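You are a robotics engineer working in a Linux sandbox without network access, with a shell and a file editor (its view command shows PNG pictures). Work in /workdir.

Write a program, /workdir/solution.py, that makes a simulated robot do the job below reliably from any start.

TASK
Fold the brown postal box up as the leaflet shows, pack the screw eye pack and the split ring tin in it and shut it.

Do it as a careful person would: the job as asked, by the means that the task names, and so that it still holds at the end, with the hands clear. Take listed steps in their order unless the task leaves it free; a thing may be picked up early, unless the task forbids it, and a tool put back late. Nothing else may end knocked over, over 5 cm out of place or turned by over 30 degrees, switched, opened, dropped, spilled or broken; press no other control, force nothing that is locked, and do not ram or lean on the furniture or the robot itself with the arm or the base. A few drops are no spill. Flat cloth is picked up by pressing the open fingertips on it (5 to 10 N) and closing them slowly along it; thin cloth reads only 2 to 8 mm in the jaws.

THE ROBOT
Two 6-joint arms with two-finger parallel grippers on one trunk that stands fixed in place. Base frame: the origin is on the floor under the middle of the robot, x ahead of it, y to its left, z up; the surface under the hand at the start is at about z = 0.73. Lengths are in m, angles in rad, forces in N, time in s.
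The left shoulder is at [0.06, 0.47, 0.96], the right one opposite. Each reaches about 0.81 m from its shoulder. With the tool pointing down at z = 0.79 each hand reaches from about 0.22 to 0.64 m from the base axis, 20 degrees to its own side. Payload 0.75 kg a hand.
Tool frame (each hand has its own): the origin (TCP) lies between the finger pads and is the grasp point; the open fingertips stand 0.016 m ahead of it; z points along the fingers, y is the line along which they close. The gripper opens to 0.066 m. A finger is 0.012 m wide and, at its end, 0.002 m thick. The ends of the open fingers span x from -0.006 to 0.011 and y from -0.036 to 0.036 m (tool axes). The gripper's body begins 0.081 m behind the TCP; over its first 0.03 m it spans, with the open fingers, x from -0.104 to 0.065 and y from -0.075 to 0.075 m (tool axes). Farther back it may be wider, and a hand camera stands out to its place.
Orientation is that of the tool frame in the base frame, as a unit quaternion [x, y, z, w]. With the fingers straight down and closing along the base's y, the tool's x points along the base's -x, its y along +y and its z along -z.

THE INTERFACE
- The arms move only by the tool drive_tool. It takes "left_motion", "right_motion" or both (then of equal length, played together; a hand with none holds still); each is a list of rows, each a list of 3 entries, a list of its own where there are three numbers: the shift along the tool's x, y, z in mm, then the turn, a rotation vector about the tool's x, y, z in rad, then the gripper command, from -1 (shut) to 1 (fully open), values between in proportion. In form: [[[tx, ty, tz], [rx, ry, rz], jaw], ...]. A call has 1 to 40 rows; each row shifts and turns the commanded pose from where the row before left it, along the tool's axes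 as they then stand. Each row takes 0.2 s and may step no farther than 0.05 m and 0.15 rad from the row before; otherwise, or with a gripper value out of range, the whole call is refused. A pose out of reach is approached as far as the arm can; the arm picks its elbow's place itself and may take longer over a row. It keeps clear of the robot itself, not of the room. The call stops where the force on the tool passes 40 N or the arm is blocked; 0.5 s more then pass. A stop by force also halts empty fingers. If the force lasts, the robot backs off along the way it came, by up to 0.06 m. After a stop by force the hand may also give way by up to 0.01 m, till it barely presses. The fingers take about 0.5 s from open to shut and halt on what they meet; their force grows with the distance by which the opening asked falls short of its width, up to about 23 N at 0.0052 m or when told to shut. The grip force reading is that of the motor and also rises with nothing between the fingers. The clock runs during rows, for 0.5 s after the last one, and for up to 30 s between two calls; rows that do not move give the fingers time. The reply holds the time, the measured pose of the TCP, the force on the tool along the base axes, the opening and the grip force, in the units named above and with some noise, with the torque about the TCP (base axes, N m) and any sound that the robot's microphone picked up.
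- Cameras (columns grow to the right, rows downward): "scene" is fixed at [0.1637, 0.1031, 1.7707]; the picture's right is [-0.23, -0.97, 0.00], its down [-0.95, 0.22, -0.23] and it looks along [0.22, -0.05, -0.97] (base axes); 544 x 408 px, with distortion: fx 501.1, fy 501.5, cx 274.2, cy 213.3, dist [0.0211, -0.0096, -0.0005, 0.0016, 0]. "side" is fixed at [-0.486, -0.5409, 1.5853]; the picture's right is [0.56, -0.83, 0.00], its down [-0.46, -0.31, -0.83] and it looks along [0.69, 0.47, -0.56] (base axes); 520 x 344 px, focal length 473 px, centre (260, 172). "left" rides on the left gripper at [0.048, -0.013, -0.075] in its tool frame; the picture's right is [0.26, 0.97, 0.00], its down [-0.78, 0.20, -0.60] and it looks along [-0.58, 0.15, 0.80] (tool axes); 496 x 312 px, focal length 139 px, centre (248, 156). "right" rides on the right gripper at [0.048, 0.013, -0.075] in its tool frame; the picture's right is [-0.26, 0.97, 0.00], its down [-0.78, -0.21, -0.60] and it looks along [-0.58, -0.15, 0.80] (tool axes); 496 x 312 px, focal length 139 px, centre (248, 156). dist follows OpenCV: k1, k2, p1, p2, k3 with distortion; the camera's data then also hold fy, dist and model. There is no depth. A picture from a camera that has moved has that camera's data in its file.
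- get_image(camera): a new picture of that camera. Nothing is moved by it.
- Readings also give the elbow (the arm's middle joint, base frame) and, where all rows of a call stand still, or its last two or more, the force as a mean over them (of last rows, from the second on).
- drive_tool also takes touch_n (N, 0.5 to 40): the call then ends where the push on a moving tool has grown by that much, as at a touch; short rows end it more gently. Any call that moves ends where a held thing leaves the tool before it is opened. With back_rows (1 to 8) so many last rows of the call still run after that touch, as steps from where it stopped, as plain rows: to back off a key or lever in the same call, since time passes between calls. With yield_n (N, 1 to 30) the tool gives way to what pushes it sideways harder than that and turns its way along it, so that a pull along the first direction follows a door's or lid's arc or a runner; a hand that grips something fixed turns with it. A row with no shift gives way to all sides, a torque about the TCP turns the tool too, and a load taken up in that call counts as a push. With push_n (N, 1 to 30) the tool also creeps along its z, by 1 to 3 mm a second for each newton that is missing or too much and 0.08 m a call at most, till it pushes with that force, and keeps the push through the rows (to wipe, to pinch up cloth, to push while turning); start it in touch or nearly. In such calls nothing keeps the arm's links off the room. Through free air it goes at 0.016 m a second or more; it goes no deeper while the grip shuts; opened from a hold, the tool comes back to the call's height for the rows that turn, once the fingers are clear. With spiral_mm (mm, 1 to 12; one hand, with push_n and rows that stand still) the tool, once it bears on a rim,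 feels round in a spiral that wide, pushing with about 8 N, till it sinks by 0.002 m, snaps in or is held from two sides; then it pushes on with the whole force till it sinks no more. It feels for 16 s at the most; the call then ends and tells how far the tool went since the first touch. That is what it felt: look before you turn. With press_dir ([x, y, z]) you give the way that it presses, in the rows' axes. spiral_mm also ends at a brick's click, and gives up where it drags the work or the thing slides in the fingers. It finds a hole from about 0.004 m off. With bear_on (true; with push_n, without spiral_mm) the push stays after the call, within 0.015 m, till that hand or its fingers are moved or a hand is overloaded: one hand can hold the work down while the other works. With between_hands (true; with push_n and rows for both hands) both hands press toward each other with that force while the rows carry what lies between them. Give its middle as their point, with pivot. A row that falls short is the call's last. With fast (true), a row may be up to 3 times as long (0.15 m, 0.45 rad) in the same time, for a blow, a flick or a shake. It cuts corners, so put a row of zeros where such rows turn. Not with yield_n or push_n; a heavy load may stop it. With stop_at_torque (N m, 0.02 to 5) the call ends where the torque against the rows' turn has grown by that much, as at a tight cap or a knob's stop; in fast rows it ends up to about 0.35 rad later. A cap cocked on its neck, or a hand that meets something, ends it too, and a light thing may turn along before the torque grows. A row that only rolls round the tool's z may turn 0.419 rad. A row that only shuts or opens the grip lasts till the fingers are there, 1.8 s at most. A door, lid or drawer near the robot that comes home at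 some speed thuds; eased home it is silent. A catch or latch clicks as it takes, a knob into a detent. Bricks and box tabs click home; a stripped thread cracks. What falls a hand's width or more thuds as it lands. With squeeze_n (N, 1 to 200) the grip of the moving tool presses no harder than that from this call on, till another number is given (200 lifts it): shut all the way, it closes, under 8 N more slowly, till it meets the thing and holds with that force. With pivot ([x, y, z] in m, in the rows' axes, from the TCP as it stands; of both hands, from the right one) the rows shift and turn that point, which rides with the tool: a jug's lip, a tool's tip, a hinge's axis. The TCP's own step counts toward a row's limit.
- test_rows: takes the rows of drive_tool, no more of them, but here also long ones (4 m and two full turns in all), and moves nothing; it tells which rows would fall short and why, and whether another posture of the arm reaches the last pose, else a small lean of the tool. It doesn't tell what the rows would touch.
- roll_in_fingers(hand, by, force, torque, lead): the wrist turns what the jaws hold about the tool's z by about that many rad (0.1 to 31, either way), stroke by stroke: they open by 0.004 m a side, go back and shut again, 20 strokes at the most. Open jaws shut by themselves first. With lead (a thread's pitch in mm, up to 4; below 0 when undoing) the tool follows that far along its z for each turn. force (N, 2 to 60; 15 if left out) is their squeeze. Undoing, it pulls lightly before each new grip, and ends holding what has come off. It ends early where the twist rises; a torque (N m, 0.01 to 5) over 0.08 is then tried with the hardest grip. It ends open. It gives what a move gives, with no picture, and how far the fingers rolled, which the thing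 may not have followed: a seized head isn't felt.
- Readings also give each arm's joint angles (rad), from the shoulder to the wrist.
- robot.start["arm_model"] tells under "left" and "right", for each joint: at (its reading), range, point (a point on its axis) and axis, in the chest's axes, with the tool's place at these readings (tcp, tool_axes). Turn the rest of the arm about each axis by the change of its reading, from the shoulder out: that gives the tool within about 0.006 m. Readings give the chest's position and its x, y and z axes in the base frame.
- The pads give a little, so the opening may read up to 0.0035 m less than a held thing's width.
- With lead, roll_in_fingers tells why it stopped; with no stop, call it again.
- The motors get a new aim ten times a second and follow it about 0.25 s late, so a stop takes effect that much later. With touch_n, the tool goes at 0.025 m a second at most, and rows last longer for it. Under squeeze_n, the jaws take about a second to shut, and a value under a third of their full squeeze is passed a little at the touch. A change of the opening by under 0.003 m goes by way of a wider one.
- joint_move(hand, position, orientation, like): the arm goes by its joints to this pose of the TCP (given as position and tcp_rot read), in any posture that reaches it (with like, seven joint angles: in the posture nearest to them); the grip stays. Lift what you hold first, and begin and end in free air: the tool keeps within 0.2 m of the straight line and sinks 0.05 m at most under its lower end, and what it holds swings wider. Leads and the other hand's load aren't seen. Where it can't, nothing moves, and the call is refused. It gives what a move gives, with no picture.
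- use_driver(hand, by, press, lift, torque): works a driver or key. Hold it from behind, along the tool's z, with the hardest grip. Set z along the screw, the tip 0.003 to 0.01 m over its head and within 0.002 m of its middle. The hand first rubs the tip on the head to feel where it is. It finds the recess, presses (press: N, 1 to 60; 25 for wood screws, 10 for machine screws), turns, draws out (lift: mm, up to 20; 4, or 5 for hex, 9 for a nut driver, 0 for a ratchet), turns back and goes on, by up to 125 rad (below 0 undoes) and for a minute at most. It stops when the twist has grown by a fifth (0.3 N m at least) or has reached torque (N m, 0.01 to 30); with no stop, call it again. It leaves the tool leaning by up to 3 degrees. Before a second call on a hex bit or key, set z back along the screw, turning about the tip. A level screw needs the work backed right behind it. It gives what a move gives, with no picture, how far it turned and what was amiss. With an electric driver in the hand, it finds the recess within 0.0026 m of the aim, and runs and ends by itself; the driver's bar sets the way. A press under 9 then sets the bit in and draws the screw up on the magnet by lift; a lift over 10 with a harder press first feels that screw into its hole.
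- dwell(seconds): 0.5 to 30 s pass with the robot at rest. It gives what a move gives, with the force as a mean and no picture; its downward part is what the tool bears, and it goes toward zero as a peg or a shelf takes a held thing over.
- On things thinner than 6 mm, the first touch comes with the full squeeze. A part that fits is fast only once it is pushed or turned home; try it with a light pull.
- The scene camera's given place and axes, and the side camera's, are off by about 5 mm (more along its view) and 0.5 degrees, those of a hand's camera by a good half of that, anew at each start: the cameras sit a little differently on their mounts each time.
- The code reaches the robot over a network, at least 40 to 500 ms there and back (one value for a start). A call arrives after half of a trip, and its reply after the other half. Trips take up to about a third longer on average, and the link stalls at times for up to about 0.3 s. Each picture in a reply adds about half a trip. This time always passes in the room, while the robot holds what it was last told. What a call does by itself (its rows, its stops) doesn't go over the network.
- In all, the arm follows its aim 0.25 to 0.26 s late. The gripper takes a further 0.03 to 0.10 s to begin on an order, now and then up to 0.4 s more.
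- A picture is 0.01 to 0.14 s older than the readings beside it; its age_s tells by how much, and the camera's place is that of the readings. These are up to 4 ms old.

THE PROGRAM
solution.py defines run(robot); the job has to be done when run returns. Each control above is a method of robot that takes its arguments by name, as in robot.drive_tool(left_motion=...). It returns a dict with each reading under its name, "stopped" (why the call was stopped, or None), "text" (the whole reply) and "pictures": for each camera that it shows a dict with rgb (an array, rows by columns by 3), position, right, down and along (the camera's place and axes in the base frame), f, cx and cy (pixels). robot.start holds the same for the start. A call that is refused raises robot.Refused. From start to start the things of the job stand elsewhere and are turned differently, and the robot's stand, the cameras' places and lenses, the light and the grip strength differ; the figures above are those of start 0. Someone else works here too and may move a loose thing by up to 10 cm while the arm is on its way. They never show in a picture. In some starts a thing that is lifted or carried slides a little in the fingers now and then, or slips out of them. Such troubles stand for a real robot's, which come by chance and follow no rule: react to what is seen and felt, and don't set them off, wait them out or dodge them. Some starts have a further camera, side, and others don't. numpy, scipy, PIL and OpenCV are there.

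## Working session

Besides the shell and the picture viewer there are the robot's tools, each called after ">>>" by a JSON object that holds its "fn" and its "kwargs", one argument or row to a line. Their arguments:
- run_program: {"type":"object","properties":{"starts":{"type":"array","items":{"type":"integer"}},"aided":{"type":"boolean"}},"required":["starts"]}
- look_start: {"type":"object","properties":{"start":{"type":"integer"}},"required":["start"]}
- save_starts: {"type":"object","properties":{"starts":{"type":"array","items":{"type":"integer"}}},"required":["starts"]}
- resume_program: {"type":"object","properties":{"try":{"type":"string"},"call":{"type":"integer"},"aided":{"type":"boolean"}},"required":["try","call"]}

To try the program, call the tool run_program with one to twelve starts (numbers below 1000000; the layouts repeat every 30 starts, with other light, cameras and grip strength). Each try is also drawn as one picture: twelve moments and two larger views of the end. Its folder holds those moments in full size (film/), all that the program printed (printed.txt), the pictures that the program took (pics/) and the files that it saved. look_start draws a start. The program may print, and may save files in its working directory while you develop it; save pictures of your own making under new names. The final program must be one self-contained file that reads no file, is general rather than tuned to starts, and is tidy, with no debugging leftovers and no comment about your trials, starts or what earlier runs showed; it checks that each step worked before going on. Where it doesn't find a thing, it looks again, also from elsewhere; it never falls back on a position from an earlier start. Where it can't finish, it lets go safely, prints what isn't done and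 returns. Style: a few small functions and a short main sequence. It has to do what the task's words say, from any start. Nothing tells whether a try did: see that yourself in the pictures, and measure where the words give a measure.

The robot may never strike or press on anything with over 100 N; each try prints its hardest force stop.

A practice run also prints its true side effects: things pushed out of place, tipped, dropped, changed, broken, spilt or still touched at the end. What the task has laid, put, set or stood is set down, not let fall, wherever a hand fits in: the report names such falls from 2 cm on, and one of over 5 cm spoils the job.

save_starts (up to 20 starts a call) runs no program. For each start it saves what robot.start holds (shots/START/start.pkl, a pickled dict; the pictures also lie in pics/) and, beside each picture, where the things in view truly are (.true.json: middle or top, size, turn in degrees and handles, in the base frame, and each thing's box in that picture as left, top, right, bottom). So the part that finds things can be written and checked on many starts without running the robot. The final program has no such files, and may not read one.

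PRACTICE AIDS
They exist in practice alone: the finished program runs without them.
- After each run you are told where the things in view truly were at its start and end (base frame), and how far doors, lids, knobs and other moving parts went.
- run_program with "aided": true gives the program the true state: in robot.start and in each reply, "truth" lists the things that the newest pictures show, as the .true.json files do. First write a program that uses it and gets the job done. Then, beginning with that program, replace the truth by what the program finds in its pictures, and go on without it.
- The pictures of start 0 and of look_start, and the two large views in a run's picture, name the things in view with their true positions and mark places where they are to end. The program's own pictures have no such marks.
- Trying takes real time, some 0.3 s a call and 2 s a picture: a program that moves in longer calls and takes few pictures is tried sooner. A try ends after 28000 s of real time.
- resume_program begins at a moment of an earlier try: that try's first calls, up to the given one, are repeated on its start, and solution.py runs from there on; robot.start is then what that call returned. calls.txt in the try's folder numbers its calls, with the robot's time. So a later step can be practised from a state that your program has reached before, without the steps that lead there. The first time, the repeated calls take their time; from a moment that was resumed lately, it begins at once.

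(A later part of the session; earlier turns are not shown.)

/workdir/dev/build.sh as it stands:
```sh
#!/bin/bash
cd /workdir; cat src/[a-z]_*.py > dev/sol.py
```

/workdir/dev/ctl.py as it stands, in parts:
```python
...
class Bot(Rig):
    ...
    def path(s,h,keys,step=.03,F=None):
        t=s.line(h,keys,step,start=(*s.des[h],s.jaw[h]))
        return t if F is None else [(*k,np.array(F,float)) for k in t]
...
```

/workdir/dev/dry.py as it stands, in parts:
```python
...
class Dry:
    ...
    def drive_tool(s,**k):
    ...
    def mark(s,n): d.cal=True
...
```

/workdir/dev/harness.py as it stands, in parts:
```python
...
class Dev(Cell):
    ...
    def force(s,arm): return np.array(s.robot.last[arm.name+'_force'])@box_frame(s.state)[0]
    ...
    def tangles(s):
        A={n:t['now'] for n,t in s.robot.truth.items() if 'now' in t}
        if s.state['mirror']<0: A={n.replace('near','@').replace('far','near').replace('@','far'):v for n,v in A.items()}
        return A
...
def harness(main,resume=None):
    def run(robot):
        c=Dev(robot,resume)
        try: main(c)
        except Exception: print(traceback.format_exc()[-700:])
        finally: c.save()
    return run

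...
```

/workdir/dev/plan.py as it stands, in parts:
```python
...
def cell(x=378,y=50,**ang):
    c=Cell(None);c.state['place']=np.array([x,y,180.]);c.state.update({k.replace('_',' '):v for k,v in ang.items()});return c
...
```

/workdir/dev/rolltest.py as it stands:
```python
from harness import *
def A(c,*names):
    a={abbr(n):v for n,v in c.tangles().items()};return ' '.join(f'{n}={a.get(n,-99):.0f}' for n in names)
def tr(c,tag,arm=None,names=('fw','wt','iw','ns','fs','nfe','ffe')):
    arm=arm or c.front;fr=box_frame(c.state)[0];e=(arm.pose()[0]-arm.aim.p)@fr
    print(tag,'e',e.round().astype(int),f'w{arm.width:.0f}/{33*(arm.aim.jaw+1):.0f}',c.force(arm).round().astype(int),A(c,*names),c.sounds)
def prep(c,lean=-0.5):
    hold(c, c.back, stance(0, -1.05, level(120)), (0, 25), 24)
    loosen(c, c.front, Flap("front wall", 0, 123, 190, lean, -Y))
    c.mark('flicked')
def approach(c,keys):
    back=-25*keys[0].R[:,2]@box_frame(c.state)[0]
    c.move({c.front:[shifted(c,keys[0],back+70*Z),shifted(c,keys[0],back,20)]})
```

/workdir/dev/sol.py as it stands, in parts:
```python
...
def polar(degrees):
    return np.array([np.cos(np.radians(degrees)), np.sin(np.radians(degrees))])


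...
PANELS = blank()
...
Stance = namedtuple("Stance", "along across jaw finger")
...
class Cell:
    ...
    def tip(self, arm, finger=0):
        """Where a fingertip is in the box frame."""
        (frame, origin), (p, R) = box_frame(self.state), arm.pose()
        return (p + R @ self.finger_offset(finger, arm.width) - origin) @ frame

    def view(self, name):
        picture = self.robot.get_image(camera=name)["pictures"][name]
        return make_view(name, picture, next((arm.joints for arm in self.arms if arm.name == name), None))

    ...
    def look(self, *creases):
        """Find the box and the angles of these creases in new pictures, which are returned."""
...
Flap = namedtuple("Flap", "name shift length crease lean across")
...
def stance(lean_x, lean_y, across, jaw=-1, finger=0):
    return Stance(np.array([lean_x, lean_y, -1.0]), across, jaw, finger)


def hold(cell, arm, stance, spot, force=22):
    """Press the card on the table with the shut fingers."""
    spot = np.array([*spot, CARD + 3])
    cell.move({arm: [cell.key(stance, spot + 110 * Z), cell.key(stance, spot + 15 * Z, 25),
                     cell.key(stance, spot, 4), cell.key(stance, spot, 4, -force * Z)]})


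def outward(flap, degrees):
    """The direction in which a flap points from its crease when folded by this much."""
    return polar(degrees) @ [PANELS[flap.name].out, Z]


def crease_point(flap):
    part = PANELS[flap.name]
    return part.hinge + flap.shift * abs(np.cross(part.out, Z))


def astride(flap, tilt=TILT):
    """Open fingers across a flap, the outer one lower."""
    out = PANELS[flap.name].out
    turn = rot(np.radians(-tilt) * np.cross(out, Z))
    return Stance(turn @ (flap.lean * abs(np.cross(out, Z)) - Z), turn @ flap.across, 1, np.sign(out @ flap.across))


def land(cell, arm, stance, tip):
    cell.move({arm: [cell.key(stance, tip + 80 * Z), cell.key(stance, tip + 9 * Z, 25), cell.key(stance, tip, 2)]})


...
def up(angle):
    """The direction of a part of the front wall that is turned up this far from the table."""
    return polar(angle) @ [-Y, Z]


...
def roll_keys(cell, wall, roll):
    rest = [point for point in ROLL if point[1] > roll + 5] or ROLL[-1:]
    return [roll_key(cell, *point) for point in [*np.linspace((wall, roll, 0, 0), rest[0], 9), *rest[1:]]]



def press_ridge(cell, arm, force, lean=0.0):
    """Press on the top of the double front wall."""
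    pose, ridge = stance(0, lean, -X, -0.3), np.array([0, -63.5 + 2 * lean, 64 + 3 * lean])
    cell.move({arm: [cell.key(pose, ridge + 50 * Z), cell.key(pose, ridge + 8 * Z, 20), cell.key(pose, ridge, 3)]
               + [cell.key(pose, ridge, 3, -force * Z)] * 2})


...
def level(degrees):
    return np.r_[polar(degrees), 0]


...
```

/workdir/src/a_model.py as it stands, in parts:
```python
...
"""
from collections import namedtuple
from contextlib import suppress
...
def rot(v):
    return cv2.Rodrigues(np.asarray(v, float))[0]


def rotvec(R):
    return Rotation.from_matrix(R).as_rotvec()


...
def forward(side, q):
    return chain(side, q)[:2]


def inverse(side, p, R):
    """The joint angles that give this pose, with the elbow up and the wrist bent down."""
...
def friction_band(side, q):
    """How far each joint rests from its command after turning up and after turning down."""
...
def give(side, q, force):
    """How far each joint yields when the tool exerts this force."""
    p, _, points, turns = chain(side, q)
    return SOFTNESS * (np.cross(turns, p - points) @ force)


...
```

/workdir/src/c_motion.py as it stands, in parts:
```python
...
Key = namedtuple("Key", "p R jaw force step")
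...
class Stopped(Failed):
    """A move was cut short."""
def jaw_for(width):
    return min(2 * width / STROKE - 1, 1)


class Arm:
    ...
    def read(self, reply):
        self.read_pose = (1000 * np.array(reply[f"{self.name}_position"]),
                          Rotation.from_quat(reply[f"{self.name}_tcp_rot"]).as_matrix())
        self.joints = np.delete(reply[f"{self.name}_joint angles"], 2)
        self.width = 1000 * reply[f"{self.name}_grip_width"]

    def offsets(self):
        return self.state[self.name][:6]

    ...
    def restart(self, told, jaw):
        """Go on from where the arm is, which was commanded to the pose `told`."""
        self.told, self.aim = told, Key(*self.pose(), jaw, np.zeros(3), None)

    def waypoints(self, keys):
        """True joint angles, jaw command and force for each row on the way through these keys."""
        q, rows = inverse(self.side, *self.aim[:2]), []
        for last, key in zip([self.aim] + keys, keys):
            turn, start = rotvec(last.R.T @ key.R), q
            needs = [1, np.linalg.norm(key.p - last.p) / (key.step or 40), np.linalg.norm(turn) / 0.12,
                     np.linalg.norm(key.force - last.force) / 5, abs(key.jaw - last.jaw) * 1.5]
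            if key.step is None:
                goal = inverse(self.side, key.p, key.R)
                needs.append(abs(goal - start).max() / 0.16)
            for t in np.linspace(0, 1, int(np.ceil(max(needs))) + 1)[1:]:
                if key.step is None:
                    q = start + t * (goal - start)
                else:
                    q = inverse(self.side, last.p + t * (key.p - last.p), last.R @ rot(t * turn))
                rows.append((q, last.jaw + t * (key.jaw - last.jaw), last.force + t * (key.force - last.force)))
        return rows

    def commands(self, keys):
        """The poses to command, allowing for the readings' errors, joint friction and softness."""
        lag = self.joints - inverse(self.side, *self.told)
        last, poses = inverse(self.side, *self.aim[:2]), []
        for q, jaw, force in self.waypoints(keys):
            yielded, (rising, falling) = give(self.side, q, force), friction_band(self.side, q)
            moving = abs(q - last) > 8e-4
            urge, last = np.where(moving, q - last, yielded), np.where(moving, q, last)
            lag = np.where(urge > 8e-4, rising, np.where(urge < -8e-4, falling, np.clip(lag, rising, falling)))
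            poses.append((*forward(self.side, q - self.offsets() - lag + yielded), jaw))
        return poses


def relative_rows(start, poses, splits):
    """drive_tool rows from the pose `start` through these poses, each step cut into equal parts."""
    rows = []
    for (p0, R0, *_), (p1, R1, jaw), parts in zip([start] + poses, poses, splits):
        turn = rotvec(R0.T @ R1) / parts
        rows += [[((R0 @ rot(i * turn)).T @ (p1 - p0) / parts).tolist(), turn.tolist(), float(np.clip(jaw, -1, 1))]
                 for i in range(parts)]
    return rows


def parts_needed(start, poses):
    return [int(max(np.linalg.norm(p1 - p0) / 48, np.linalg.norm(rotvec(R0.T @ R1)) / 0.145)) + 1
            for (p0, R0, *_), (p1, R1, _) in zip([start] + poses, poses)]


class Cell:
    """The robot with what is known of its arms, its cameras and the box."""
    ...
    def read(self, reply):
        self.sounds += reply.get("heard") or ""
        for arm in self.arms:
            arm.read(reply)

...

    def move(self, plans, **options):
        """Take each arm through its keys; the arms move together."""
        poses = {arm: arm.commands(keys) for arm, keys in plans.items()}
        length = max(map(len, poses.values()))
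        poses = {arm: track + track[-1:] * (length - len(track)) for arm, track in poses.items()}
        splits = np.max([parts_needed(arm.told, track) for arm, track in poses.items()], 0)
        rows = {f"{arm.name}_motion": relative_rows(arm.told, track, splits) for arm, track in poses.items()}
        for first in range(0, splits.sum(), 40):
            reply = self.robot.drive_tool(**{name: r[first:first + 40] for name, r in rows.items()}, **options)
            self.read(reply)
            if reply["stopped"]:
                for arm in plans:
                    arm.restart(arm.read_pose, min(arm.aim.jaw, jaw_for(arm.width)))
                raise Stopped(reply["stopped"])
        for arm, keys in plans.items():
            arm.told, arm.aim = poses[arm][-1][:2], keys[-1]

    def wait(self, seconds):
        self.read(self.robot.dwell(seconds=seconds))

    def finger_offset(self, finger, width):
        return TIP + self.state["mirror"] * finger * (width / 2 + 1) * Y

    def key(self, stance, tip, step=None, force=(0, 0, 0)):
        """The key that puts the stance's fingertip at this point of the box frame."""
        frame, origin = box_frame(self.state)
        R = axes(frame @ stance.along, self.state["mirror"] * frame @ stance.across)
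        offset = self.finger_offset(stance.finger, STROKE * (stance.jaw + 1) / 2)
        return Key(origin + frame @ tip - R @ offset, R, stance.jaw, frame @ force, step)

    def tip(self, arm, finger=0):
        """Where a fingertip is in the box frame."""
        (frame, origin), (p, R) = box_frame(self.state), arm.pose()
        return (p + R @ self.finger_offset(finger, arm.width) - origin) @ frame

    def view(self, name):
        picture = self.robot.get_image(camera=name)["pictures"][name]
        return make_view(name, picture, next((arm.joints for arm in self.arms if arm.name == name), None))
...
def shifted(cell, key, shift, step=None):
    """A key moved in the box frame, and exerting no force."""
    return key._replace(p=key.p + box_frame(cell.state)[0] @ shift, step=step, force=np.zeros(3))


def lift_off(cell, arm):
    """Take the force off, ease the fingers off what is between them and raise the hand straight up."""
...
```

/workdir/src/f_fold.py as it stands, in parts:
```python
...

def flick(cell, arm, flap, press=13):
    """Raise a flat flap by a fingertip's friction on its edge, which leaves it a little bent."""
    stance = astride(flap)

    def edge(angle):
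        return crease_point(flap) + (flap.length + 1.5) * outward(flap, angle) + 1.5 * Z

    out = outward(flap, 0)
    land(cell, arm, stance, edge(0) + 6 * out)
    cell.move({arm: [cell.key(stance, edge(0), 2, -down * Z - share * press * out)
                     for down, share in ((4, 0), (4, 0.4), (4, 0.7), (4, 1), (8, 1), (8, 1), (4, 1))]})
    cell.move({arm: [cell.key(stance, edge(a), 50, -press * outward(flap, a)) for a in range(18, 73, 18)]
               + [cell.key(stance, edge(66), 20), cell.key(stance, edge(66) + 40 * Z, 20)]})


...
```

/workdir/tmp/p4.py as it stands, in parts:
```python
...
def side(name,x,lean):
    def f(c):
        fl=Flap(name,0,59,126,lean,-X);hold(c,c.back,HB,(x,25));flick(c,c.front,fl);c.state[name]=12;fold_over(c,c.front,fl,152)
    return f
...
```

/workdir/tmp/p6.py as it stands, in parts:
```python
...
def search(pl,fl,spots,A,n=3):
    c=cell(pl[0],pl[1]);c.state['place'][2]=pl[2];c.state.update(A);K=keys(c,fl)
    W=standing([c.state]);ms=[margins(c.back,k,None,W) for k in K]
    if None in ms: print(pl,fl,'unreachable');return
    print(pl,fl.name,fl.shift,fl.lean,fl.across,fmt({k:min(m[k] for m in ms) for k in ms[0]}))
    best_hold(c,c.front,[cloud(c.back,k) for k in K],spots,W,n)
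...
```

```bash
cd /workdir && cat runs/049_start0/log.txt; python3 - <<'EOF'
import pickle,numpy as np
for run,a,b in(('049_start0',240,245),('048_start0',240,244)):
  for e in pickle.load(open(f'runs/{run}/log.pkl','rb')):
    if a<=e['call']<=b and e['kind']!='get_image':
        r=e['r'];print(e['call'],[k for k in e['args']],np.round(r['right_force']),np.round(np.array(r['right_position'])*1000,1),r['left_grip_width'],r['left_grasp_force'],list(r['pictures']),r['stopped'])
EOF
```

```text
  look 230 [383.  17. 180.] off [ 1.  -4.8  0.7] fw=1/2
  look 235 [383.  15. 181.] off [ 0.5 -4.3  0.3] fw=23/25
MARK flicked call 235 t 522
  ! 243 stopped in row 2 (left hand): the held thing left the tool; the commanded pose is now the measured one []
240 ['left_motion'] [-2. -2. 24.] [389.7 -16.6 745.7] 0.0498 2.2 [] None
241 ['left_motion'] [-2. -2. 24.] [389.7 -16.6 745.7] 0.0447 0.1 [] None
242 ['left_motion'] [-2. -2. 22.] [389.6 -16.5 745.7] 0.0326 4.4 [] None
243 ['left_motion'] [-0. -1.  2.] [389.4 -16.  746.9] 0.0334 0.5 [] stopped in row 2 (left hand): the held thing left the tool; the commanded pose is now the measured one
241 ['left_motion'] [-2. -3. 23.] [388.4 -15.9 745.8] 0.0 18.0 [] None
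242 ['left_motion', 'squeeze_n'] [ 0. -0.  1.] [389.  -15.4 746.8] 0.049 0.2 [] stopped in row 27 (left hand): the force on the tool passed its limit at 41 N (the readings are from after the stop); the commanded pose is now the measured one
243 ['left_motion'] [0. 1. 0.] [389.1 -15.4 746.8] 0.0573 0.1 [] None
244 ['right_motion'] [ 1.  2. -6.] [395.3  -7.4 916. ] 0.0573 0.1 [] None
```

```bash
cd /workdir && python3 - <<'EOF'
import re
s=open('src/c_motion.py').read()
a=s.index('    def waypoints(self, keys):');b=s.index('def relative_rows')
s=s[:a]+'''    def waypoints(self, keys):
        """A key for each row on the way through these keys."""
        rows = []
        for last, key in zip([self.aim] + keys, keys):
            turn, (start, goal) = rotvec(last.R.T @ key.R), (inverse(self.side, *k[:2]) for k in (last, key))
            needs = [1, np.linalg.norm(key.p - last.p) / (key.step or 40), np.linalg.norm(turn) / 0.12,
                     np.linalg.norm(key.force - last.force) / 5, abs(key.jaw - last.jaw) * 1.5,
                     0 if key.step else abs(goal - start).max() / 0.16]
            for t in np.linspace(0, 1, int(np.ceil(max(needs))) + 1)[1:]:
                straight = last.p + t * (key.p - last.p), last.R @ rot(t * turn)
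                pose = straight if key.step else forward(self.side, start + t * (goal - start))
                rows.append(Key(*pose, last.jaw + t * (key.jaw - last.jaw),
                                last.force + t * (key.force - last.force), key.step))
        return rows

    def commands(self, waypoints):
        """The poses to command, allowing for the readings' errors, joint friction and softness."""
        lag = self.joints - inverse(self.side, *self.told)
        last, poses = inverse(self.side, *self.aim[:2]), []
        for key in waypoints:
            q = inverse(self.side, key.p, key.R)
            yielded, (rising, falling) = give(self.side, q, key.force), friction_band(self.side, q)
            moving = abs(q - last) > 8e-4
            urge, last = np.where(moving, q - last, yielded), np.where(moving, q, last)
            lag = np.where(urge > 8e-4, rising, np.where(urge < -8e-4, falling, np.clip(lag, rising, falling)))
            poses.append((*forward(self.side, q - self.offsets() - lag + yielded), key.jaw))
        return poses


'''+s[b:]
a=s.index('    def move(self, plans');b=s.index('    def wait(self')
s=s[:a]+'''    def move(self, plans, **options):
        """Take each arm through its keys; the arms move together."""
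        tracks = {arm: arm.waypoints(keys) for arm, keys in plans.items()}
        done, length = 0, max(map(len, tracks.values()))
        while done < length:
            done += self.drive({arm: (track + track[-1:] * length)[done:length] for arm, track in tracks.items()},
                               options)

    def drive(self, tracks, options):
        """Send as many waypoints as one call takes; returns how many were passed."""
        poses = {arm: arm.commands(track) for arm, track in tracks.items()}
        splits = np.max([parts_needed(arm.told, track) for arm, track in poses.items()], 0)
        count = np.searchsorted(np.cumsum(splits), 40, "right")
        reply = self.robot.drive_tool(**options, **{
            f"{arm.name}_motion": relative_rows(arm.told, track, splits[:count]) for arm, track in poses.items()})
        self.read(reply)
        if reply["stopped"]:
            self.take_stop(reply["stopped"], tracks)
            row = re.search(r"row (\\d+)", reply["stopped"])
            count = max(1, np.searchsorted(np.cumsum(splits), int(row[1]) if row else 40))
        for arm, track in tracks.items():
            arm.aim = track[count - 1]
            if not reply["stopped"]:
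                arm.told = poses[arm][count - 1][:2]
        return count

    def take_stop(self, reason, moving):
        """A stop slackens both arms. One for losing touch with a held thing is no reason to give up."""
        pressing = {arm: [arm.aim] for arm in self.arms if arm not in moving and arm.aim.force.any()}
        for arm in self.arms:
            arm.restart(arm.read_pose, min(arm.aim.jaw, jaw_for(arm.width)))
        if "held thing" not in reason:
            raise Stopped(reason)
        if pressing:
            self.move(pressing)

'''+s[b:]
open('src/c_motion.py','w').write(s)
s=open('src/a_model.py').read()
s=s.replace('from collections import namedtuple','import re\nfrom collections import namedtuple')
open('src/a_model.py','w').write(s)
EOF
cat > solution.py <<'EOF'
import sys; sys.path.insert(0,'/workdir/dev')
from rolltest import *
def main(c):
    F=c.front;e=c.state['front wall']
    keys=roll_keys(c,.85*e,.37*e);approach(c,keys)
    for i,j in((0,18),(18,20),(20,22)):
        c.move({F:keys[i:j]});tr(c,j)
    c.move({F:[keys[-1]._replace(jaw=-1)]*4},squeeze_n=200)
    tr(c,'pinch');c.mark('pinch')
    k=shifted(c,keys[-1],0*Z,4)._replace(jaw=-1,force=keys[-1].force)
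    c.move({F:[k]*3},squeeze_n=10);tr(c,'soft')
    for d in (4,8,12):
        k2=shifted(c,k,-d*Z,4)._replace(force=k.force-10*Z)
        c.move({F:[k2]*2});tr(c,d)
    c.move({F:[k2._replace(jaw=jaw_for(14),force=k.force)]*3});tr(c,'14')
    c.move({F:[k2._replace(jaw=jaw_for(26),force=0*Z)]*3});tr(c,'26')
    lift_off(c,F);tr(c,'off');c.mark('off')
run=harness(main,('049_start0','flicked'))
EOF
python3 dev/dry.py 0
```

```text
dry ok 25 s
  main:7/drive:604 hands 17
```

>>> {"fn": "resume_program", "kwargs": {
  "try": "049_start0",
  "call": 235,
  "aided": true
}}

```text
start 0: the program ran to its end; ended at 548 s after 12 calls; force stops 0; side effects: post box is still touched; picture: runs/050_start0/film.png
truly, at the start (base frame, m): brown postal box middle [0.361, 0.002, 0.731], turned 156.0 degrees; screw eye pack middle [0.524, 0.358, 0.738], turned -108.0 degrees; brown postal box inside top [0.36, 0.0, 0.733], turned 156.0 degrees; split ring tin middle [0.426, -0.312, 0.738], turned 93.0 degrees; brown postal box wall top middle [0.414, 0.12, 0.731], turned to -0.0 degrees (shut 90.0, open 0.0); brown postal box inner wall middle [0.427, 0.149, 0.731], turned to -0.0 degrees (shut 90.0, open 0.0); brown postal box front wall middle [0.4, 0.09, 0.731], turned to -0.0 degrees (shut 90.0, open 0.0); brown postal box left lid wing middle [0.387, -0.219, 0.731], turned to 0.0 degrees (shut 90.0, open 0.0); brown postal box left back ear middle [0.438, -0.134, 0.731], turned to 0.0 degrees (shut 90.0, open 0.0); brown postal box right front ear middle [0.284, 0.138, 0.731], turned to -0.0 degrees (shut 90.0, open 0.0); brown postal box lid middle [0.284, -0.169, 0.731], turned to -0.0 degrees (shut 90.0, open 0.0); brown postal box back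 wall middle [0.321, -0.086, 0.731], turned to -0.0 degrees (shut 90.0, open 0.0); brown postal box lid flap middle [0.249, -0.248, 0.731], turned to -0.0 degrees (shut 90.0, open 0.0); brown postal box left front ear middle [0.514, 0.035, 0.731], turned to -0.0 degrees (shut 90.0, open 0.0); brown postal box right side middle [0.246, 0.053, 0.731], turned to -0.0 degrees (shut 90.0, open 0.0); brown postal box left side middle [0.476, -0.05, 0.731], turned to -0.0 degrees (shut 90.0, open 0.0)
truly, at the end (base frame, m): brown postal box middle [0.383, 0.014, 0.731], turned -180.0 degrees; screw eye pack middle [0.411, 0.486, 0.738], turned -178.0 degrees; brown postal box inside top [0.383, 0.012, 0.733], turned -180.0 degrees; split ring tin middle [0.422, -0.476, 0.738], turned 69.0 degrees; brown postal box inner wall middle [0.382, 0.092, 0.801], turned to 35.9 degrees (shut 90.0, open 0.0); brown postal box back wall middle [0.384, -0.082, 0.731], turned to 0.1 degrees (shut 90.0, open 0.0); brown postal box right back ear middle [0.316, -0.051, 0.761], turned to 88.1 degrees (shut 90.0, open 0.0); brown postal box left back ear middle [0.451, -0.051, 0.762], turned to 86.1 degrees (shut 90.0, open 0.0); brown postal box wall top middle [0.382, 0.117, 0.781], turned to 56.6 degrees (shut 90.0, open 0.0); brown postal box right side middle [0.286, 0.013, 0.761], turned to 90.0 degrees (shut 90.0, open 0.0); brown postal box left side middle [0.48, 0.015, 0.761], turned to 88.9 degrees (shut 90.0, open 0.0); brown postal box front wall middle [0.382, 0.099, 0.755], turned to 51.1 degrees (shut 90.0, open 0.0); brown postal box right front ear middle [0.315, 0.078, 0.761], turned to 87.3 degrees (shut 90.0, open 0.0); brown postal box left front ear middle [0.45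, 0.079, 0.762], turned to 86.9 degrees (shut 90.0, open 0.0); brown postal box lid middle [0.384, -0.173, 0.732], turned to -0.1 degrees (shut 90.0, open 0.0); brown postal box right lid wing middle [0.271, -0.177, 0.732], turned to 0.3 degrees (shut 90.0, open 0.0)
truly, parts that move: brown postal box wall top turns from 90 (shut) to 0 (open) degrees: -0 at the start, -0.2 to 97.6 on the way, 56.6 at the end; brown postal box inner wall turns from 90 (shut) to 0 (open) degrees: -0 at the start, -0.1 to 63.4 on the way, 35.9 at the end; brown postal box front wall turns from 90 (shut) to 0 (open) degrees: -0 at the start, -0 to 89.8 on the way, 51.1 at the end; brown postal box left lid wing turns from 90 (shut) to 0 (open) degrees: 0 at the start, 0 to 0.1 on the way, 0.1 at the end; brown postal box left back ear turns from 90 (shut) to 0 (open) degrees: 0 at the start, 0 to 86.3 on the way, 86.1 at the end; brown postal box right front ear turns from 90 (shut) to 0 (open) degrees: -0 at the start, -0 to 89.8 on the way, 87.3 at the end; brown postal box lid turns from 90 (shut) to 0 (open) degrees: -0 at the start, -0.3 to -0 on the way, -0.1 at the end; brown postal box back wall turns from 90 (shut) to 0 (open) degrees: -0 at the start, -0 to 0.2 on the way, 0.1 at the end
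18 e [3 5 2] w33/33 [ 5 -5  7] fw=89 wt=98 iw=36 ns=90 fs=90 nfe=90 ffe=90 
20 e [2 5 8] w20/19 [-5  6  3] fw=90 wt=97 iw=59 ns=90 fs=90 nfe=90 ffe=90 
22 e [ 2  9 10] w18/9 [-6  7  2] fw=90 wt=97 iw=63 ns=90 fs=90 nfe=90 ffe=90 
pinch e [ 2  9 10] w18/0 [-4  1  1] fw=90 wt=97 iw=63 ns=90 fs=90 nfe=90 ffe=90 
soft e [ 1  9 10] w18/0 [-3  2  2] fw=90 wt=96 iw=63 ns=90 fs=90 nfe=90 ffe=90 
4 e [1 9 7] w20/0 [-2  0 18] fw=90 wt=96 iw=63 ns=90 fs=90 nfe=90 ffe=90 
8 e [ 0 10  8] w22/0 [ 3 -7 17] fw=90 wt=97 iw=63 ns=90 fs=90 nfe=90 ffe=90 
12 e [ 0 10 10] w22/0 [ 2 -7 20] fw=90 wt=97 iw=63 ns=90 fs=90 nfe=90 ffe=90 
14 e [ 2 10 10] w22/14 [ 4 -7 -1] fw=90 wt=97 iw=63 ns=90 fs=90 nfe=90 ffe=90 
26 e [ 3 11  9] w29/26 [1 1 1] fw=89 wt=96 iw=60 ns=90 fs=90 nfe=90 ffe=90 
off e [1 0 0] w37/37 [ 0  0 -6] fw=51 wt=57 iw=36 ns=90 fs=89 nfe=87 ffe=87
```

```bash
cd /workdir && cat > src/g_roll.py <<'EOF'
def up(angle):
    """The direction of a part of the front wall that is turned up this far from the table."""
    return polar(angle) @ [-Y, Z]


def roll_key(cell, wall, roll, radius, inward, down):
    """The inner finger on the inner wall, rolled this far, and the outer one behind the front wall."""
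    foot, slope = PANELS["front wall"].hinge, wall + roll
    edge = foot + 59 * up(wall) + 6.5 * up(wall + min(roll, 85)) + 57.6 * up(slope)
    inner = edge - (57.6 - radius) * up(max(slope, 70)) - 2.5 * up(slope + 90)
    inner[2] = max(inner[2], 6)
    _, span, rise = inner - (foot + 43 * up(wall) - 2.5 * up(wall + 90))
    tilt = np.clip(np.degrees(np.arctan2(max(rise, 0), span)), 0, np.interp(slope, [30, 90], [44, 53]))
    width = min(np.hypot(span, max(rise, 0)) - 2, 60, max(1.3 * (inner[2] - 20), 0) if slope < 90 else 60)
    return cell.key(Stance(-up(90 - tilt), -Y, jaw_for(width), -1), inner, 30, inward * Y - down * Z)


# The front wall's angle, the inner wall's roll, the fingertip's distance from the inner wall's
# crease, and the push inward and downward.
ROLL = [(86, 32, 37, 3, 2), (88, 44, 37, 3, 4), (88, 56, 37, 2, 5), (87, 68, 37, 1, 6), (86, 80, 37, 0, 6),
        (86, 92, 38, 0, 6), (86, 104, 40, 0, 7), (87, 116, 43, 1, 8), (88, 126, 47, 1, 9), (89, 134, 52, 1, 9),
        (89, 141, 58, 2, 8), (89, 146, 64, 2, 7)]


def roll_keys(cell, wall, roll):
    rest = [point for point in ROLL if point[1] > roll + 5] or ROLL[-1:]
    return [roll_key(cell, *point) for point in [*np.linspace((wall, roll, 37, 0, 0), rest[0], 9), *rest[1:]]]


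def pinch_key(cell, width, down=0):
    """The key with the fingers at the foot of the double wall, one on each side."""
    return cell.key(stance(0, 0, -Y, jaw_for(width)), [0, max(width, 9.5) / 2 - 68, 7], 6, 2 * Y - down * Z)


EOF
cat > solution.py <<'EOF'
import sys; sys.path.insert(0,'/workdir/dev')
from rolltest import *
def main(c):
    F=c.front;e=c.state['front wall']
    keys=roll_keys(c,.85*e,.37*e);approach(c,keys)
    c.move({F:keys+keys[-1:]});tr(c,'down');print(c.tip(F))
    c.move({F:[pinch_key(c,w) for w in (34,26,18,10,0,0,0)]},squeeze_n=200)
    tr(c,'pinch');c.mark('pinch')
    c.move({F:[pinch_key(c,0,16)]*3});tr(c,'push')
    c.move({F:[pinch_key(c,0,16)]*4},squeeze_n=12);tr(c,'soft')
    c.move({F:[pinch_key(c,14,8)]*3});tr(c,'14')
    c.move({F:[pinch_key(c,26)]*3});tr(c,'26')
    lift_off(c,F);tr(c,'off');c.mark('off')
    if c.sounds.count('click')<2: press_ridge(c,F,24);tr(c,'ridge')
run=harness(main,('049_start0','flicked'))
EOF
python3 dev/dry.py 0
```

```text
dry ok 22 s
  main:6/drive:604 hands 9
  main:7/drive:604 hands 11
  main:12/drive:604 hands 15
  lift_off:682/drive:604 hands 15
```

```bash
cd /workdir && sed -i 's/(0, 25), 24)/(0, 35), 24)/' dev/rolltest.py && sed -i "s/^    F=c.front;e=/    prep(c);F=c.front;e=/; s/('049_start0','flicked')/('048_start0',7)/" solution.py && python3 dev/dry.py 0
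```

```text
dry ok 42 s
```

>>> {"fn": "resume_program", "kwargs": {
  "try": "048_start0",
  "call": 224,
  "aided": true
}}

```text
start 0: the program ran to its end; ended at 552 s after 26 calls; force stops 0; side effects: post box is still touched; picture: runs/051_start0/film.png
truly, at the start (base frame, m): brown postal box middle [0.361, 0.002, 0.731], turned 156.0 degrees; screw eye pack middle [0.524, 0.358, 0.738], turned -108.0 degrees; brown postal box inside top [0.36, 0.0, 0.733], turned 156.0 degrees; split ring tin middle [0.426, -0.312, 0.738], turned 93.0 degrees; brown postal box wall top middle [0.414, 0.12, 0.731], turned to -0.0 degrees (shut 90.0, open 0.0); brown postal box inner wall middle [0.427, 0.149, 0.731], turned to -0.0 degrees (shut 90.0, open 0.0); brown postal box front wall middle [0.4, 0.09, 0.731], turned to -0.0 degrees (shut 90.0, open 0.0); brown postal box left lid wing middle [0.387, -0.219, 0.731], turned to 0.0 degrees (shut 90.0, open 0.0); brown postal box left back ear middle [0.438, -0.134, 0.731], turned to 0.0 degrees (shut 90.0, open 0.0); brown postal box right front ear middle [0.284, 0.138, 0.731], turned to -0.0 degrees (shut 90.0, open 0.0); brown postal box lid middle [0.284, -0.169, 0.731], turned to -0.0 degrees (shut 90.0, open 0.0); brown postal box back wall middle [0.321, -0.086, 0.731], turned to -0.0 degrees (shut 90.0, open 0.0); brown postal box lid flap middle [0.249, -0.248, 0.731], turned to -0.0 degrees (shut 90.0, open 0.0); brown postal box left front ear middle [0.514, 0.035, 0.731], turned to -0.0 degrees (shut 90.0, open 0.0); brown postal box right side middle [0.246, 0.053, 0.731], turned to -0.0 degrees (shut 90.0, open 0.0); brown postal box left side middle [0.476, -0.05,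 0.731], turned to -0.0 degrees (shut 90.0, open 0.0)
truly, at the end (base frame, m): brown postal box middle [0.381, 0.008, 0.731], turned -177.0 degrees; screw eye pack middle [0.411, 0.486, 0.738], turned -178.0 degrees; brown postal box inside top [0.381, 0.006, 0.733], turned -177.0 degrees; split ring tin middle [0.422, -0.476, 0.738], turned 69.0 degrees; brown postal box back wall middle [0.386, -0.089, 0.732], turned to 0.2 degrees (shut 90.0, open 0.0); brown postal box right back ear middle [0.318, -0.06, 0.76], turned to 88.1 degrees (shut 90.0, open 0.0); brown postal box left back ear middle [0.452, -0.054, 0.762], turned to 86.2 degrees (shut 90.0, open 0.0); brown postal box right side middle [0.286, 0.003, 0.761], turned to 91.6 degrees (shut 90.0, open 0.0); brown postal box left side middle [0.478, 0.012, 0.761], turned to 88.7 degrees (shut 90.0, open 0.0); brown postal box right front ear middle [0.312, 0.069, 0.76], turned to 86.6 degrees (shut 90.0, open 0.0); brown postal box left front ear middle [0.446, 0.076, 0.762], turned to 86.7 degrees (shut 90.0, open 0.0); brown postal box front wall middle [0.377, 0.104, 0.732], turned to 0.7 degrees (shut 90.0, open 0.0); brown postal box lid middle [0.39, -0.179, 0.732], turned to -0.3 degrees (shut 90.0, open 0.0); brown postal box wall top middle [0.375, 0.137, 0.732], turned to -0.7 degrees (shut 90.0, open 0.0); brown postal box inner wall middle [0.374, 0.169, 0.732], turned to -0.7 degrees (shut 90.0, open 0.0); brown postal box left lid wing middle [0.504, -0.177, 0.732], turned to 0.1 degrees (shut 90.0, open 0.0)
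truly, parts that move: brown postal box wall top turns from 90 (shut) to 0 (open) degrees: -0 at the start, -0.7 to -0 on the way, -0.7 at the end; brown postal box inner wall turns from 90 (shut) to 0 (open) degrees: -0 at the start, -0.7 to -0 on the way, -0.7 at the end; brown postal box front wall turns from 90 (shut) to 0 (open) degrees: -0 at the start, -0 to 0.7 on the way, 0.7 at the end; brown postal box left lid wing turns from 90 (shut) to 0 (open) degrees: 0 at the start, 0 to 0.1 on the way, 0.1 at the end; brown postal box left back ear turns from 90 (shut) to 0 (open) degrees: 0 at the start, 0 to 86.3 on the way, 86.2 at the end; brown postal box right front ear turns from 90 (shut) to 0 (open) degrees: -0 at the start, -0 to 86.8 on the way, 86.6 at the end; brown postal box lid turns from 90 (shut) to 0 (open) degrees: -0 at the start, -0.3 to -0 on the way, -0.3 at the end; brown postal box back wall turns from 90 (shut) to 0 (open) degrees: -0 at the start, -0 to 0.3 on the way, 0.2 at the end
Traceback (most recent call last):
  File "/workdir/dev/harness.py", line 69, in run
    try: main(c)
         ~~~~^^^
  File "solution.py", line 4, in main
    prep(c);F=c.front;e=c.state['front wall']
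    ~~~~^^^
  File "/workdir/dev/rolltest.py", line 9, in prep
    loosen(c, c.front, Flap("front wall", 0, 123, 190, lean, -Y))
    ~~~~~~^^^^^^^^^^^^^^^^^^^^^^^^^^^^^^^^^^^^^^^^^^^^^^^^^^^^^^^
  File "/workdir/dev/sol.py", line 1129, in loosen
    raise Failed(f"the {flap.name} does not come off the table")
sol.Failed: the front wall does not come off the table
```

```bash
cd /workdir && cat > solution.py <<'EOF'
import sys; sys.path.insert(0,'/workdir/dev')
from rolltest import *
def probe(c,flap,press,tilt,pic=False):
    arm=c.front;st=astride(flap,tilt)
    def edge(a): return crease_point(flap)+(flap.length+1.5)*outward(flap,a)+1.5*Z
    def s():
        a=c.tangles();return f"{c.tip(arm,st.finger)-edge(0)+1.5*Z+1.5*Z} h{59*np.sin(np.radians(a['front wall']))+64*np.sin(np.radians(a['front wall']+a['wall top']+.9*a['inner wall'])):.1f}"
    out=outward(flap,0)
    land(c,arm,st,edge(0)+6*out);o=[s()]
    c.move({arm:[c.key(st,edge(0),2,-d*Z-sh*press*out) for d,sh in((4,0),(4,.4),(4,.7),(4,1),(8,1),(8,1),(4,1))]});o.append(s())
    if pic: c.view(arm.name)
    for z in (0,2,5,9):
        c.move({arm:[c.key(st,edge(0)+z*Z,20,-press*out)]});o.append(s())
    print(flap.lean,press,tilt,' | '.join(o))
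    c.move({arm:[c.key(st,edge(0)+9*Z+10*out,20),c.key(st,edge(0)+40*Z+10*out,20)]});c.look()
def main(c):
    hold(c, c.back, stance(0, -1.05, level(120)), (0, 35), 24)
    for lean,press,tilt in((-.5,13,8),(0,13,8),(0,6,8),(-.5,6,8),(0,9,20),(.4,9,8)):
        probe(c,Flap("front wall", 0, 123, 190, lean, -Y),press,tilt,True)
run=harness(main,('048_start0',7))
EOF
python3 dev/dry.py 0
```

```text
dry ok 94 s
```

>>> {"fn": "resume_program", "kwargs": {
  "try": "048_start0",
  "call": 224,
  "aided": true
}}

```text
start 0: the program ran to its end; ended at 580 s after 61 calls; force stops 0; side effects: post box is still touched; picture: runs/052_start0/film.png
truly, at the start (base frame, m): brown postal box middle [0.361, 0.002, 0.731], turned 156.0 degrees; screw eye pack middle [0.524, 0.358, 0.738], turned -108.0 degrees; brown postal box inside top [0.36, 0.0, 0.733], turned 156.0 degrees; split ring tin middle [0.426, -0.312, 0.738], turned 93.0 degrees; brown postal box wall top middle [0.414, 0.12, 0.731], turned to -0.0 degrees (shut 90.0, open 0.0); brown postal box inner wall middle [0.427, 0.149, 0.731], turned to -0.0 degrees (shut 90.0, open 0.0); brown postal box front wall middle [0.4, 0.09, 0.731], turned to -0.0 degrees (shut 90.0, open 0.0); brown postal box left lid wing middle [0.387, -0.219, 0.731], turned to 0.0 degrees (shut 90.0, open 0.0); brown postal box left back ear middle [0.438, -0.134, 0.731], turned to 0.0 degrees (shut 90.0, open 0.0); brown postal box right front ear middle [0.284, 0.138, 0.731], turned to -0.0 degrees (shut 90.0, open 0.0); brown postal box lid middle [0.284, -0.169, 0.731], turned to -0.0 degrees (shut 90.0, open 0.0); brown postal box back wall middle [0.321, -0.086, 0.731], turned to -0.0 degrees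 (shut 90.0, open 0.0); brown postal box lid flap middle [0.249, -0.248, 0.731], turned to -0.0 degrees (shut 90.0, open 0.0); brown postal box left front ear middle [0.514, 0.035, 0.731], turned to -0.0 degrees (shut 90.0, open 0.0); brown postal box right side middle [0.246, 0.053, 0.731], turned to -0.0 degrees (shut 90.0, open 0.0); brown postal box left side middle [0.476, -0.05, 0.731], turned to -0.0 degrees (shut 90.0, open 0.0)
truly, at the end (base frame, m): brown postal box middle [0.384, 0.012, 0.731], turned 180.0 degrees; screw eye pack middle [0.411, 0.486, 0.738], turned -178.0 degrees; brown postal box inside top [0.384, 0.01, 0.733], turned 180.0 degrees; split ring tin middle [0.422, -0.476, 0.738], turned 69.0 degrees; brown postal box inner wall middle [0.385, 0.173, 0.733], turned to 1.2 degrees (shut 90.0, open 0.0); brown postal box back wall middle [0.383, -0.084, 0.732], turned to 0.2 degrees (shut 90.0, open 0.0); brown postal box right back ear middle [0.317, -0.052, 0.76], turned to 88.2 degrees (shut 90.0, open 0.0); brown postal box wall top middle [0.385, 0.141, 0.732], turned to 1.1 degrees (shut 90.0, open 0.0); brown postal box left back ear middle [0.451, -0.054, 0.762], turned to 86.2 degrees (shut 90.0, open 0.0); brown postal box front wall middle [0.385, 0.108, 0.732], turned to 0.1 degrees (shut 90.0, open 0.0); brown postal box right side middle [0.288, 0.013, 0.761], turned to 91.8 degrees (shut 90.0, open 0.0); brown postal box left side middle [0.481, 0.011, 0.761], turned to 88.7 degrees (shut 90.0, open 0.0); brown postal box right front ear middle [0.318, 0.077, 0.76], turned to 86.6 degrees (shut 90.0, open 0.0); brown postal box left front ear middle [0.452, 0.076, 0.762], turned to 86.7 degrees (shut 90.0, open 0.0);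 brown postal box lid middle [0.383, -0.175, 0.732], turned to -0.3 degrees (shut 90.0, open 0.0); brown postal box right lid wing middle [0.269, -0.178, 0.732], turned to 0.3 degrees (shut 90.0, open 0.0)
truly, parts that move: brown postal box wall top turns from 90 (shut) to 0 (open) degrees: -0 at the start, -0 to 3.9 on the way, 1.1 at the end; brown postal box inner wall turns from 90 (shut) to 0 (open) degrees: -0 at the start, -0 to 3.5 on the way, 1.2 at the end; brown postal box front wall turns from 90 (shut) to 0 (open) degrees: -0 at the start, -0 to 3.9 on the way, 0.1 at the end; brown postal box left lid wing turns from 90 (shut) to 0 (open) degrees: 0 at the start, 0 to 0.1 on the way, 0.1 at the end; brown postal box left back ear turns from 90 (shut) to 0 (open) degrees: 0 at the start, 0 to 86.3 on the way, 86.2 at the end; brown postal box right front ear turns from 90 (shut) to 0 (open) degrees: -0 at the start, -0 to 86.8 on the way, 86.6 at the end; brown postal box lid turns from 90 (shut) to 0 (open) degrees: -0 at the start, -0.3 to -0 on the way, -0.3 at the end; brown postal box back wall turns from 90 (shut) to 0 (open) degrees: -0 at the start, -0 to 0.2 on the way, 0.2 at the end
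-0.5 13 8 [ 2.6 -4.1  3. ] h0.0 | [3.1 3.5 2. ] h0.2 | [4.5 6.7 2.8] h0.2 | [4.4 8.1 4.5] h1.5 | [4.5 8.5 7.8] h5.3 | [ 5.1  8.7 11.3] h9.1
0 13 8 [-0.  -5.8  3.5] h3.1 | [ 3.1  1.8 -0. ] h3.1 | [2.8 2.2 0.8] h4.4 | [1.6 3.3 3.7] h7.2 | [2.2 4.1 6.7] h10.3 | [ 1.3  5.1 10.9] h13.8
0 6 8 [ 0.  -5.2  2.9] h1.8 | [ 5.5  0.9 -0.3] h1.7 | [4.9 1.7 1.3] h3.0 | [4.4 1.9 3.5] h5.6 | [4.  2.1 6.6] h8.5 | [ 3.6  2.7 11.7] h13.6
-0.5 6 8 [ 3.5 -3.1  2.5] h2.2 | [2.2 1.7 2.8] h2.1 | [2.3 1.7 2.8] h2.0 | [2.1 1.3 3.7] h3.1 | [2.  1.1 7.4] h6.9 | [ 2.5  1.6 11.4] h11.1
0 9 20 [-0.3 -6.7  3.9] h2.6 | [4.7 1.7 0.2] h2.1 | [5.2 1.6 0.2] h2.1 | [3.8 2.3 3.1] h5.1 | [3.5 3.2 6.8] h8.6 | [ 3.2  3.6 11.3] h12.8
0.4 9 8 [-2.  -4.1  5. ] h2.0 | [0.7 1.1 2.1] h2.0 | [0.4 1.3 2.2] h2.0 | [-0.3  1.3  3.4] h3.7 | [-0.2  1.4  6.6] h6.9 | [-0.7  1.6 10.9] h11.4
```

```bash
cd /workdir && python3 - <<'EOF'
s=open('src/f_fold.py').read()
s=s.replace('''def flick(cell, arm, flap, press=13):
    """Raise a flat flap by a fingertip's friction on its edge, which leaves it a little bent."""
    stance = astride(flap)
''','''def flick(cell, arm, flap):
    """Raise a flat flap by a fingertip's friction on its edge, which leaves it a little bent."""
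    stance, press = astride(flap), 6 + 400 / flap.length
    angles = [*np.degrees(np.array([0, 1.5, 4, 9]) / flap.length), 18, 36, 54, 72]
''').replace("-press * outward(flap, a)) for a in range(18, 73, 18)]","-press * outward(flap, a)) for a in angles]")
open('src/f_fold.py','w').write(s)
EOF
sed -i 's/lean=-0.5/lean=0/' dev/rolltest.py
cat > solution.py <<'EOF'
import sys; sys.path.insert(0,'/workdir/dev')
from rolltest import *
def main(c):
    prep(c);F=c.front;e=c.state['front wall']
    keys=roll_keys(c,.85*e,.37*e);approach(c,keys)
    c.move({F:keys+keys[-1:]});tr(c,'down');print(c.tip(F))
    c.move({F:[pinch_key(c,w) for w in (34,26,18,10,0,0,0)]},squeeze_n=200)
    tr(c,'pinch');c.mark('pinch')
    c.move({F:[pinch_key(c,0,16)]*3});tr(c,'push')
    c.move({F:[pinch_key(c,0,16)]*4},squeeze_n=12);tr(c,'soft')
    c.move({F:[pinch_key(c,14,8)]*3});tr(c,'14')
    c.move({F:[pinch_key(c,26)]*3});tr(c,'26')
    lift_off(c,F);tr(c,'off');c.mark('off')
    if c.sounds.count('click')<2: press_ridge(c,F,24);tr(c,'ridge')
run=harness(main,('048_start0',7))
EOF
python3 dev/dry.py 0
```

```text
dry ok 40 s
```

>>> {"fn": "resume_program", "kwargs": {
  "try": "048_start0",
  "call": 224,
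  "aided": true
}}

```text
start 0: the program ran to its end; ended at 564 s after 29 calls; force stops 1, the hardest at 40 N; side effects: post box is still touched; post box front is still touched; post box inner is still touched; picture: runs/053_start0/film.png
truly, at the start (base frame, m): brown postal box middle [0.361, 0.002, 0.731], turned 156.0 degrees; screw eye pack middle [0.524, 0.358, 0.738], turned -108.0 degrees; brown postal box inside top [0.36, 0.0, 0.733], turned 156.0 degrees; split ring tin middle [0.426, -0.312, 0.738], turned 93.0 degrees; brown postal box wall top middle [0.414, 0.12, 0.731], turned to -0.0 degrees (shut 90.0, open 0.0); brown postal box inner wall middle [0.427, 0.149, 0.731], turned to -0.0 degrees (shut 90.0, open 0.0); brown postal box front wall middle [0.4, 0.09, 0.731], turned to -0.0 degrees (shut 90.0, open 0.0); brown postal box left lid wing middle [0.387, -0.219, 0.731], turned to 0.0 degrees (shut 90.0, open 0.0); brown postal box left back ear middle [0.438, -0.134, 0.731], turned to 0.0 degrees (shut 90.0, open 0.0); brown postal box right front ear middle [0.284, 0.138, 0.731], turned to -0.0 degrees (shut 90.0, open 0.0); brown postal box lid middle [0.284, -0.169, 0.731], turned to -0.0 degrees (shut 90.0, open 0.0); brown postal box back wall middle [0.321, -0.086, 0.731], turned to -0.0 degrees (shut 90.0, open 0.0); brown postal box lid flap middle [0.249, -0.248, 0.731], turned to -0.0 degrees (shut 90.0, open 0.0); brown postal box left front ear middle [0.514, 0.035, 0.731], turned to -0.0 degrees (shut 90.0, open 0.0); brown postal box right side middle [0.246, 0.053, 0.731], turned to -0.0 degrees (shut 90.0, open 0.0); brown postal box left side middle [0.476, -0.05, 0.731], turned to -0.0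 degrees (shut 90.0, open 0.0)
truly, at the end (base frame, m): brown postal box middle [0.38, 0.029, 0.74], turned -180.0 degrees; screw eye pack middle [0.411, 0.486, 0.738], turned -178.0 degrees; brown postal box inside top [0.38, 0.027, 0.741], turned -180.0 degrees; split ring tin middle [0.422, -0.476, 0.738], turned 69.0 degrees; brown postal box inner wall middle [0.38, 0.072, 0.785], turned to 95.0 degrees (shut 90.0, open 0.0); brown postal box front wall middle [0.38, 0.093, 0.777], turned to 87.0 degrees (shut 90.0, open 0.0); brown postal box wall top middle [0.38, 0.089, 0.809], turned to 52.0 degrees (shut 90.0, open 0.0); brown postal box back wall middle [0.38, -0.067, 0.732], turned to 6.1 degrees (shut 90.0, open 0.0); brown postal box right front ear middle [0.312, 0.089, 0.777], turned to 89.4 degrees (shut 90.0, open 0.0); brown postal box right back ear middle [0.313, -0.038, 0.762], turned to 88.0 degrees (shut 90.0, open 0.0); brown postal box left front ear middle [0.447, 0.089, 0.777], turned to 89.4 degrees (shut 90.0, open 0.0); brown postal box left back ear middle [0.447, -0.039, 0.762], turned to 86.1 degrees (shut 90.0, open 0.0); brown postal box right side middle [0.283, 0.026, 0.769], turned to 90.0 degrees (shut 90.0, open 0.0); brown postal box left side middle [0.476, 0.026, 0.769], turned to 90.0 degrees (shut 90.0, open 0.0); brown postal box lid middle [0.38, -0.158, 0.731], turned to 0.7 degrees (shut 90.0, open 0.0); brown postal box right lid wing middle [0.266, -0.161, 0.732], turned to 0.3 degrees (shut 90.0, open 0.0)
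truly, parts that move: brown postal box wall top turns from 90 (shut) to 0 (open) degrees: -0 at the start, -0.3 to 97.4 on the way, 52 at the end; brown postal box inner wall turns from 90 (shut) to 0 (open) degrees: -0 at the start, -0.3 to 99.3 on the way, 95 at the end; brown postal box front wall turns from 90 (shut) to 0 (open) degrees: -0 at the start, -0 to 90.4 on the way, 87 at the end; brown postal box left lid wing turns from 90 (shut) to 0 (open) degrees: 0 at the start, 0 to 0.1 on the way, 0.1 at the end; brown postal box left back ear turns from 90 (shut) to 0 (open) degrees: 0 at the start, 0 to 86.3 on the way, 86.1 at the end; brown postal box right front ear turns from 90 (shut) to 0 (open) degrees: -0 at the start, -0 to 89.9 on the way, 89.4 at the end; brown postal box lid turns from 90 (shut) to 0 (open) degrees: -0 at the start, -0.2 to 0.7 on the way, 0.7 at the end; brown postal box back wall turns from 90 (shut) to 0 (open) degrees: -0 at the start, -0 to 6.1 on the way, 6.1 at the end
down e [ 9  3 -7] w46/45 [ 5 -5  5] fw=90 wt=97 iw=40 ns=90 fs=90 nfe=90 ffe=90 
[  9.4 -43.5   2.8]
pinch e [10 12 -5] w30/0 [ -9  14 -12] fw=88 wt=63 iw=94 ns=90 fs=90 nfe=90 ffe=90 
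push e [ 9 11 -4] w29/0 [-4  5 11] fw=88 wt=58 iw=99 ns=90 fs=90 nfe=90 ffe=90 
soft e [ 9 10 -5] w29/0 [-5  7 12] fw=88 wt=58 iw=99 ns=90 fs=90 nfe=90 ffe=90 
14 e [ 9  8 -5] w29/14 [-4  7  7] fw=88 wt=58 iw=99 ns=90 fs=90 nfe=90 ffe=90 
26 e [ 9  3 -4] w29/26 [ 4 -5 -8] fw=88 wt=58 iw=99 ns=90 fs=90 nfe=90 ffe=90 
dev/sol.py", line 596, in move
    done += self.drive({arm: (track + track[-1:] * length)[done:length] for arm, track in tracks.items()},
            ~~~~~~~~~~^^^^^^^^^^^^^^^^^^^^^^^^^^^^^^^^^^^^^^^^^^^^^^^^^^^^^^^^^^^^^^^^^^^^^^^^^^^^^^^^^^^^
                       options)
                       ^^^^^^^^
  File "/workdir/dev/sol.py", line 608, in drive
    self.take_stop(reply["stopped"], tracks)
    ~~~~~~~~~~~~~~^^^^^^^^^^^^^^^^^^^^^^^^^^
  File "/workdir/dev/sol.py", line 623, in take_stop
    raise Stopped(reason)
sol.Stopped: stopped in row 7 (left hand): the force on the tool passed its limit at 40 N (the readings are from after the stop); the commanded pose is now the measured one
```

```bash
cd /workdir && cat runs/053_start0/log.txt
```

```text
  look 230 [384.  21. 179.] off [ 0.9 -4.4  0.6] fw=0/-0
  look 235 [384.  19. 179.] off [ 0.2 -3.9  0.2] fw=0/-0
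  look 240 [385.  18. 179.] off [ 0.9 -4.7  0.4] fw=0/0
  look 245 [385.  18. 178.] off [ 1.1 -5.   0.5] fw=24/24
MARK flicked call 245 t 542
MARK pinch call 248 t 555
  ! 253 stopped in row 7 (left hand): the force on the tool passed its limit at 40 N (the readings are from after the stop); the commanded pose is now the measured one []
```

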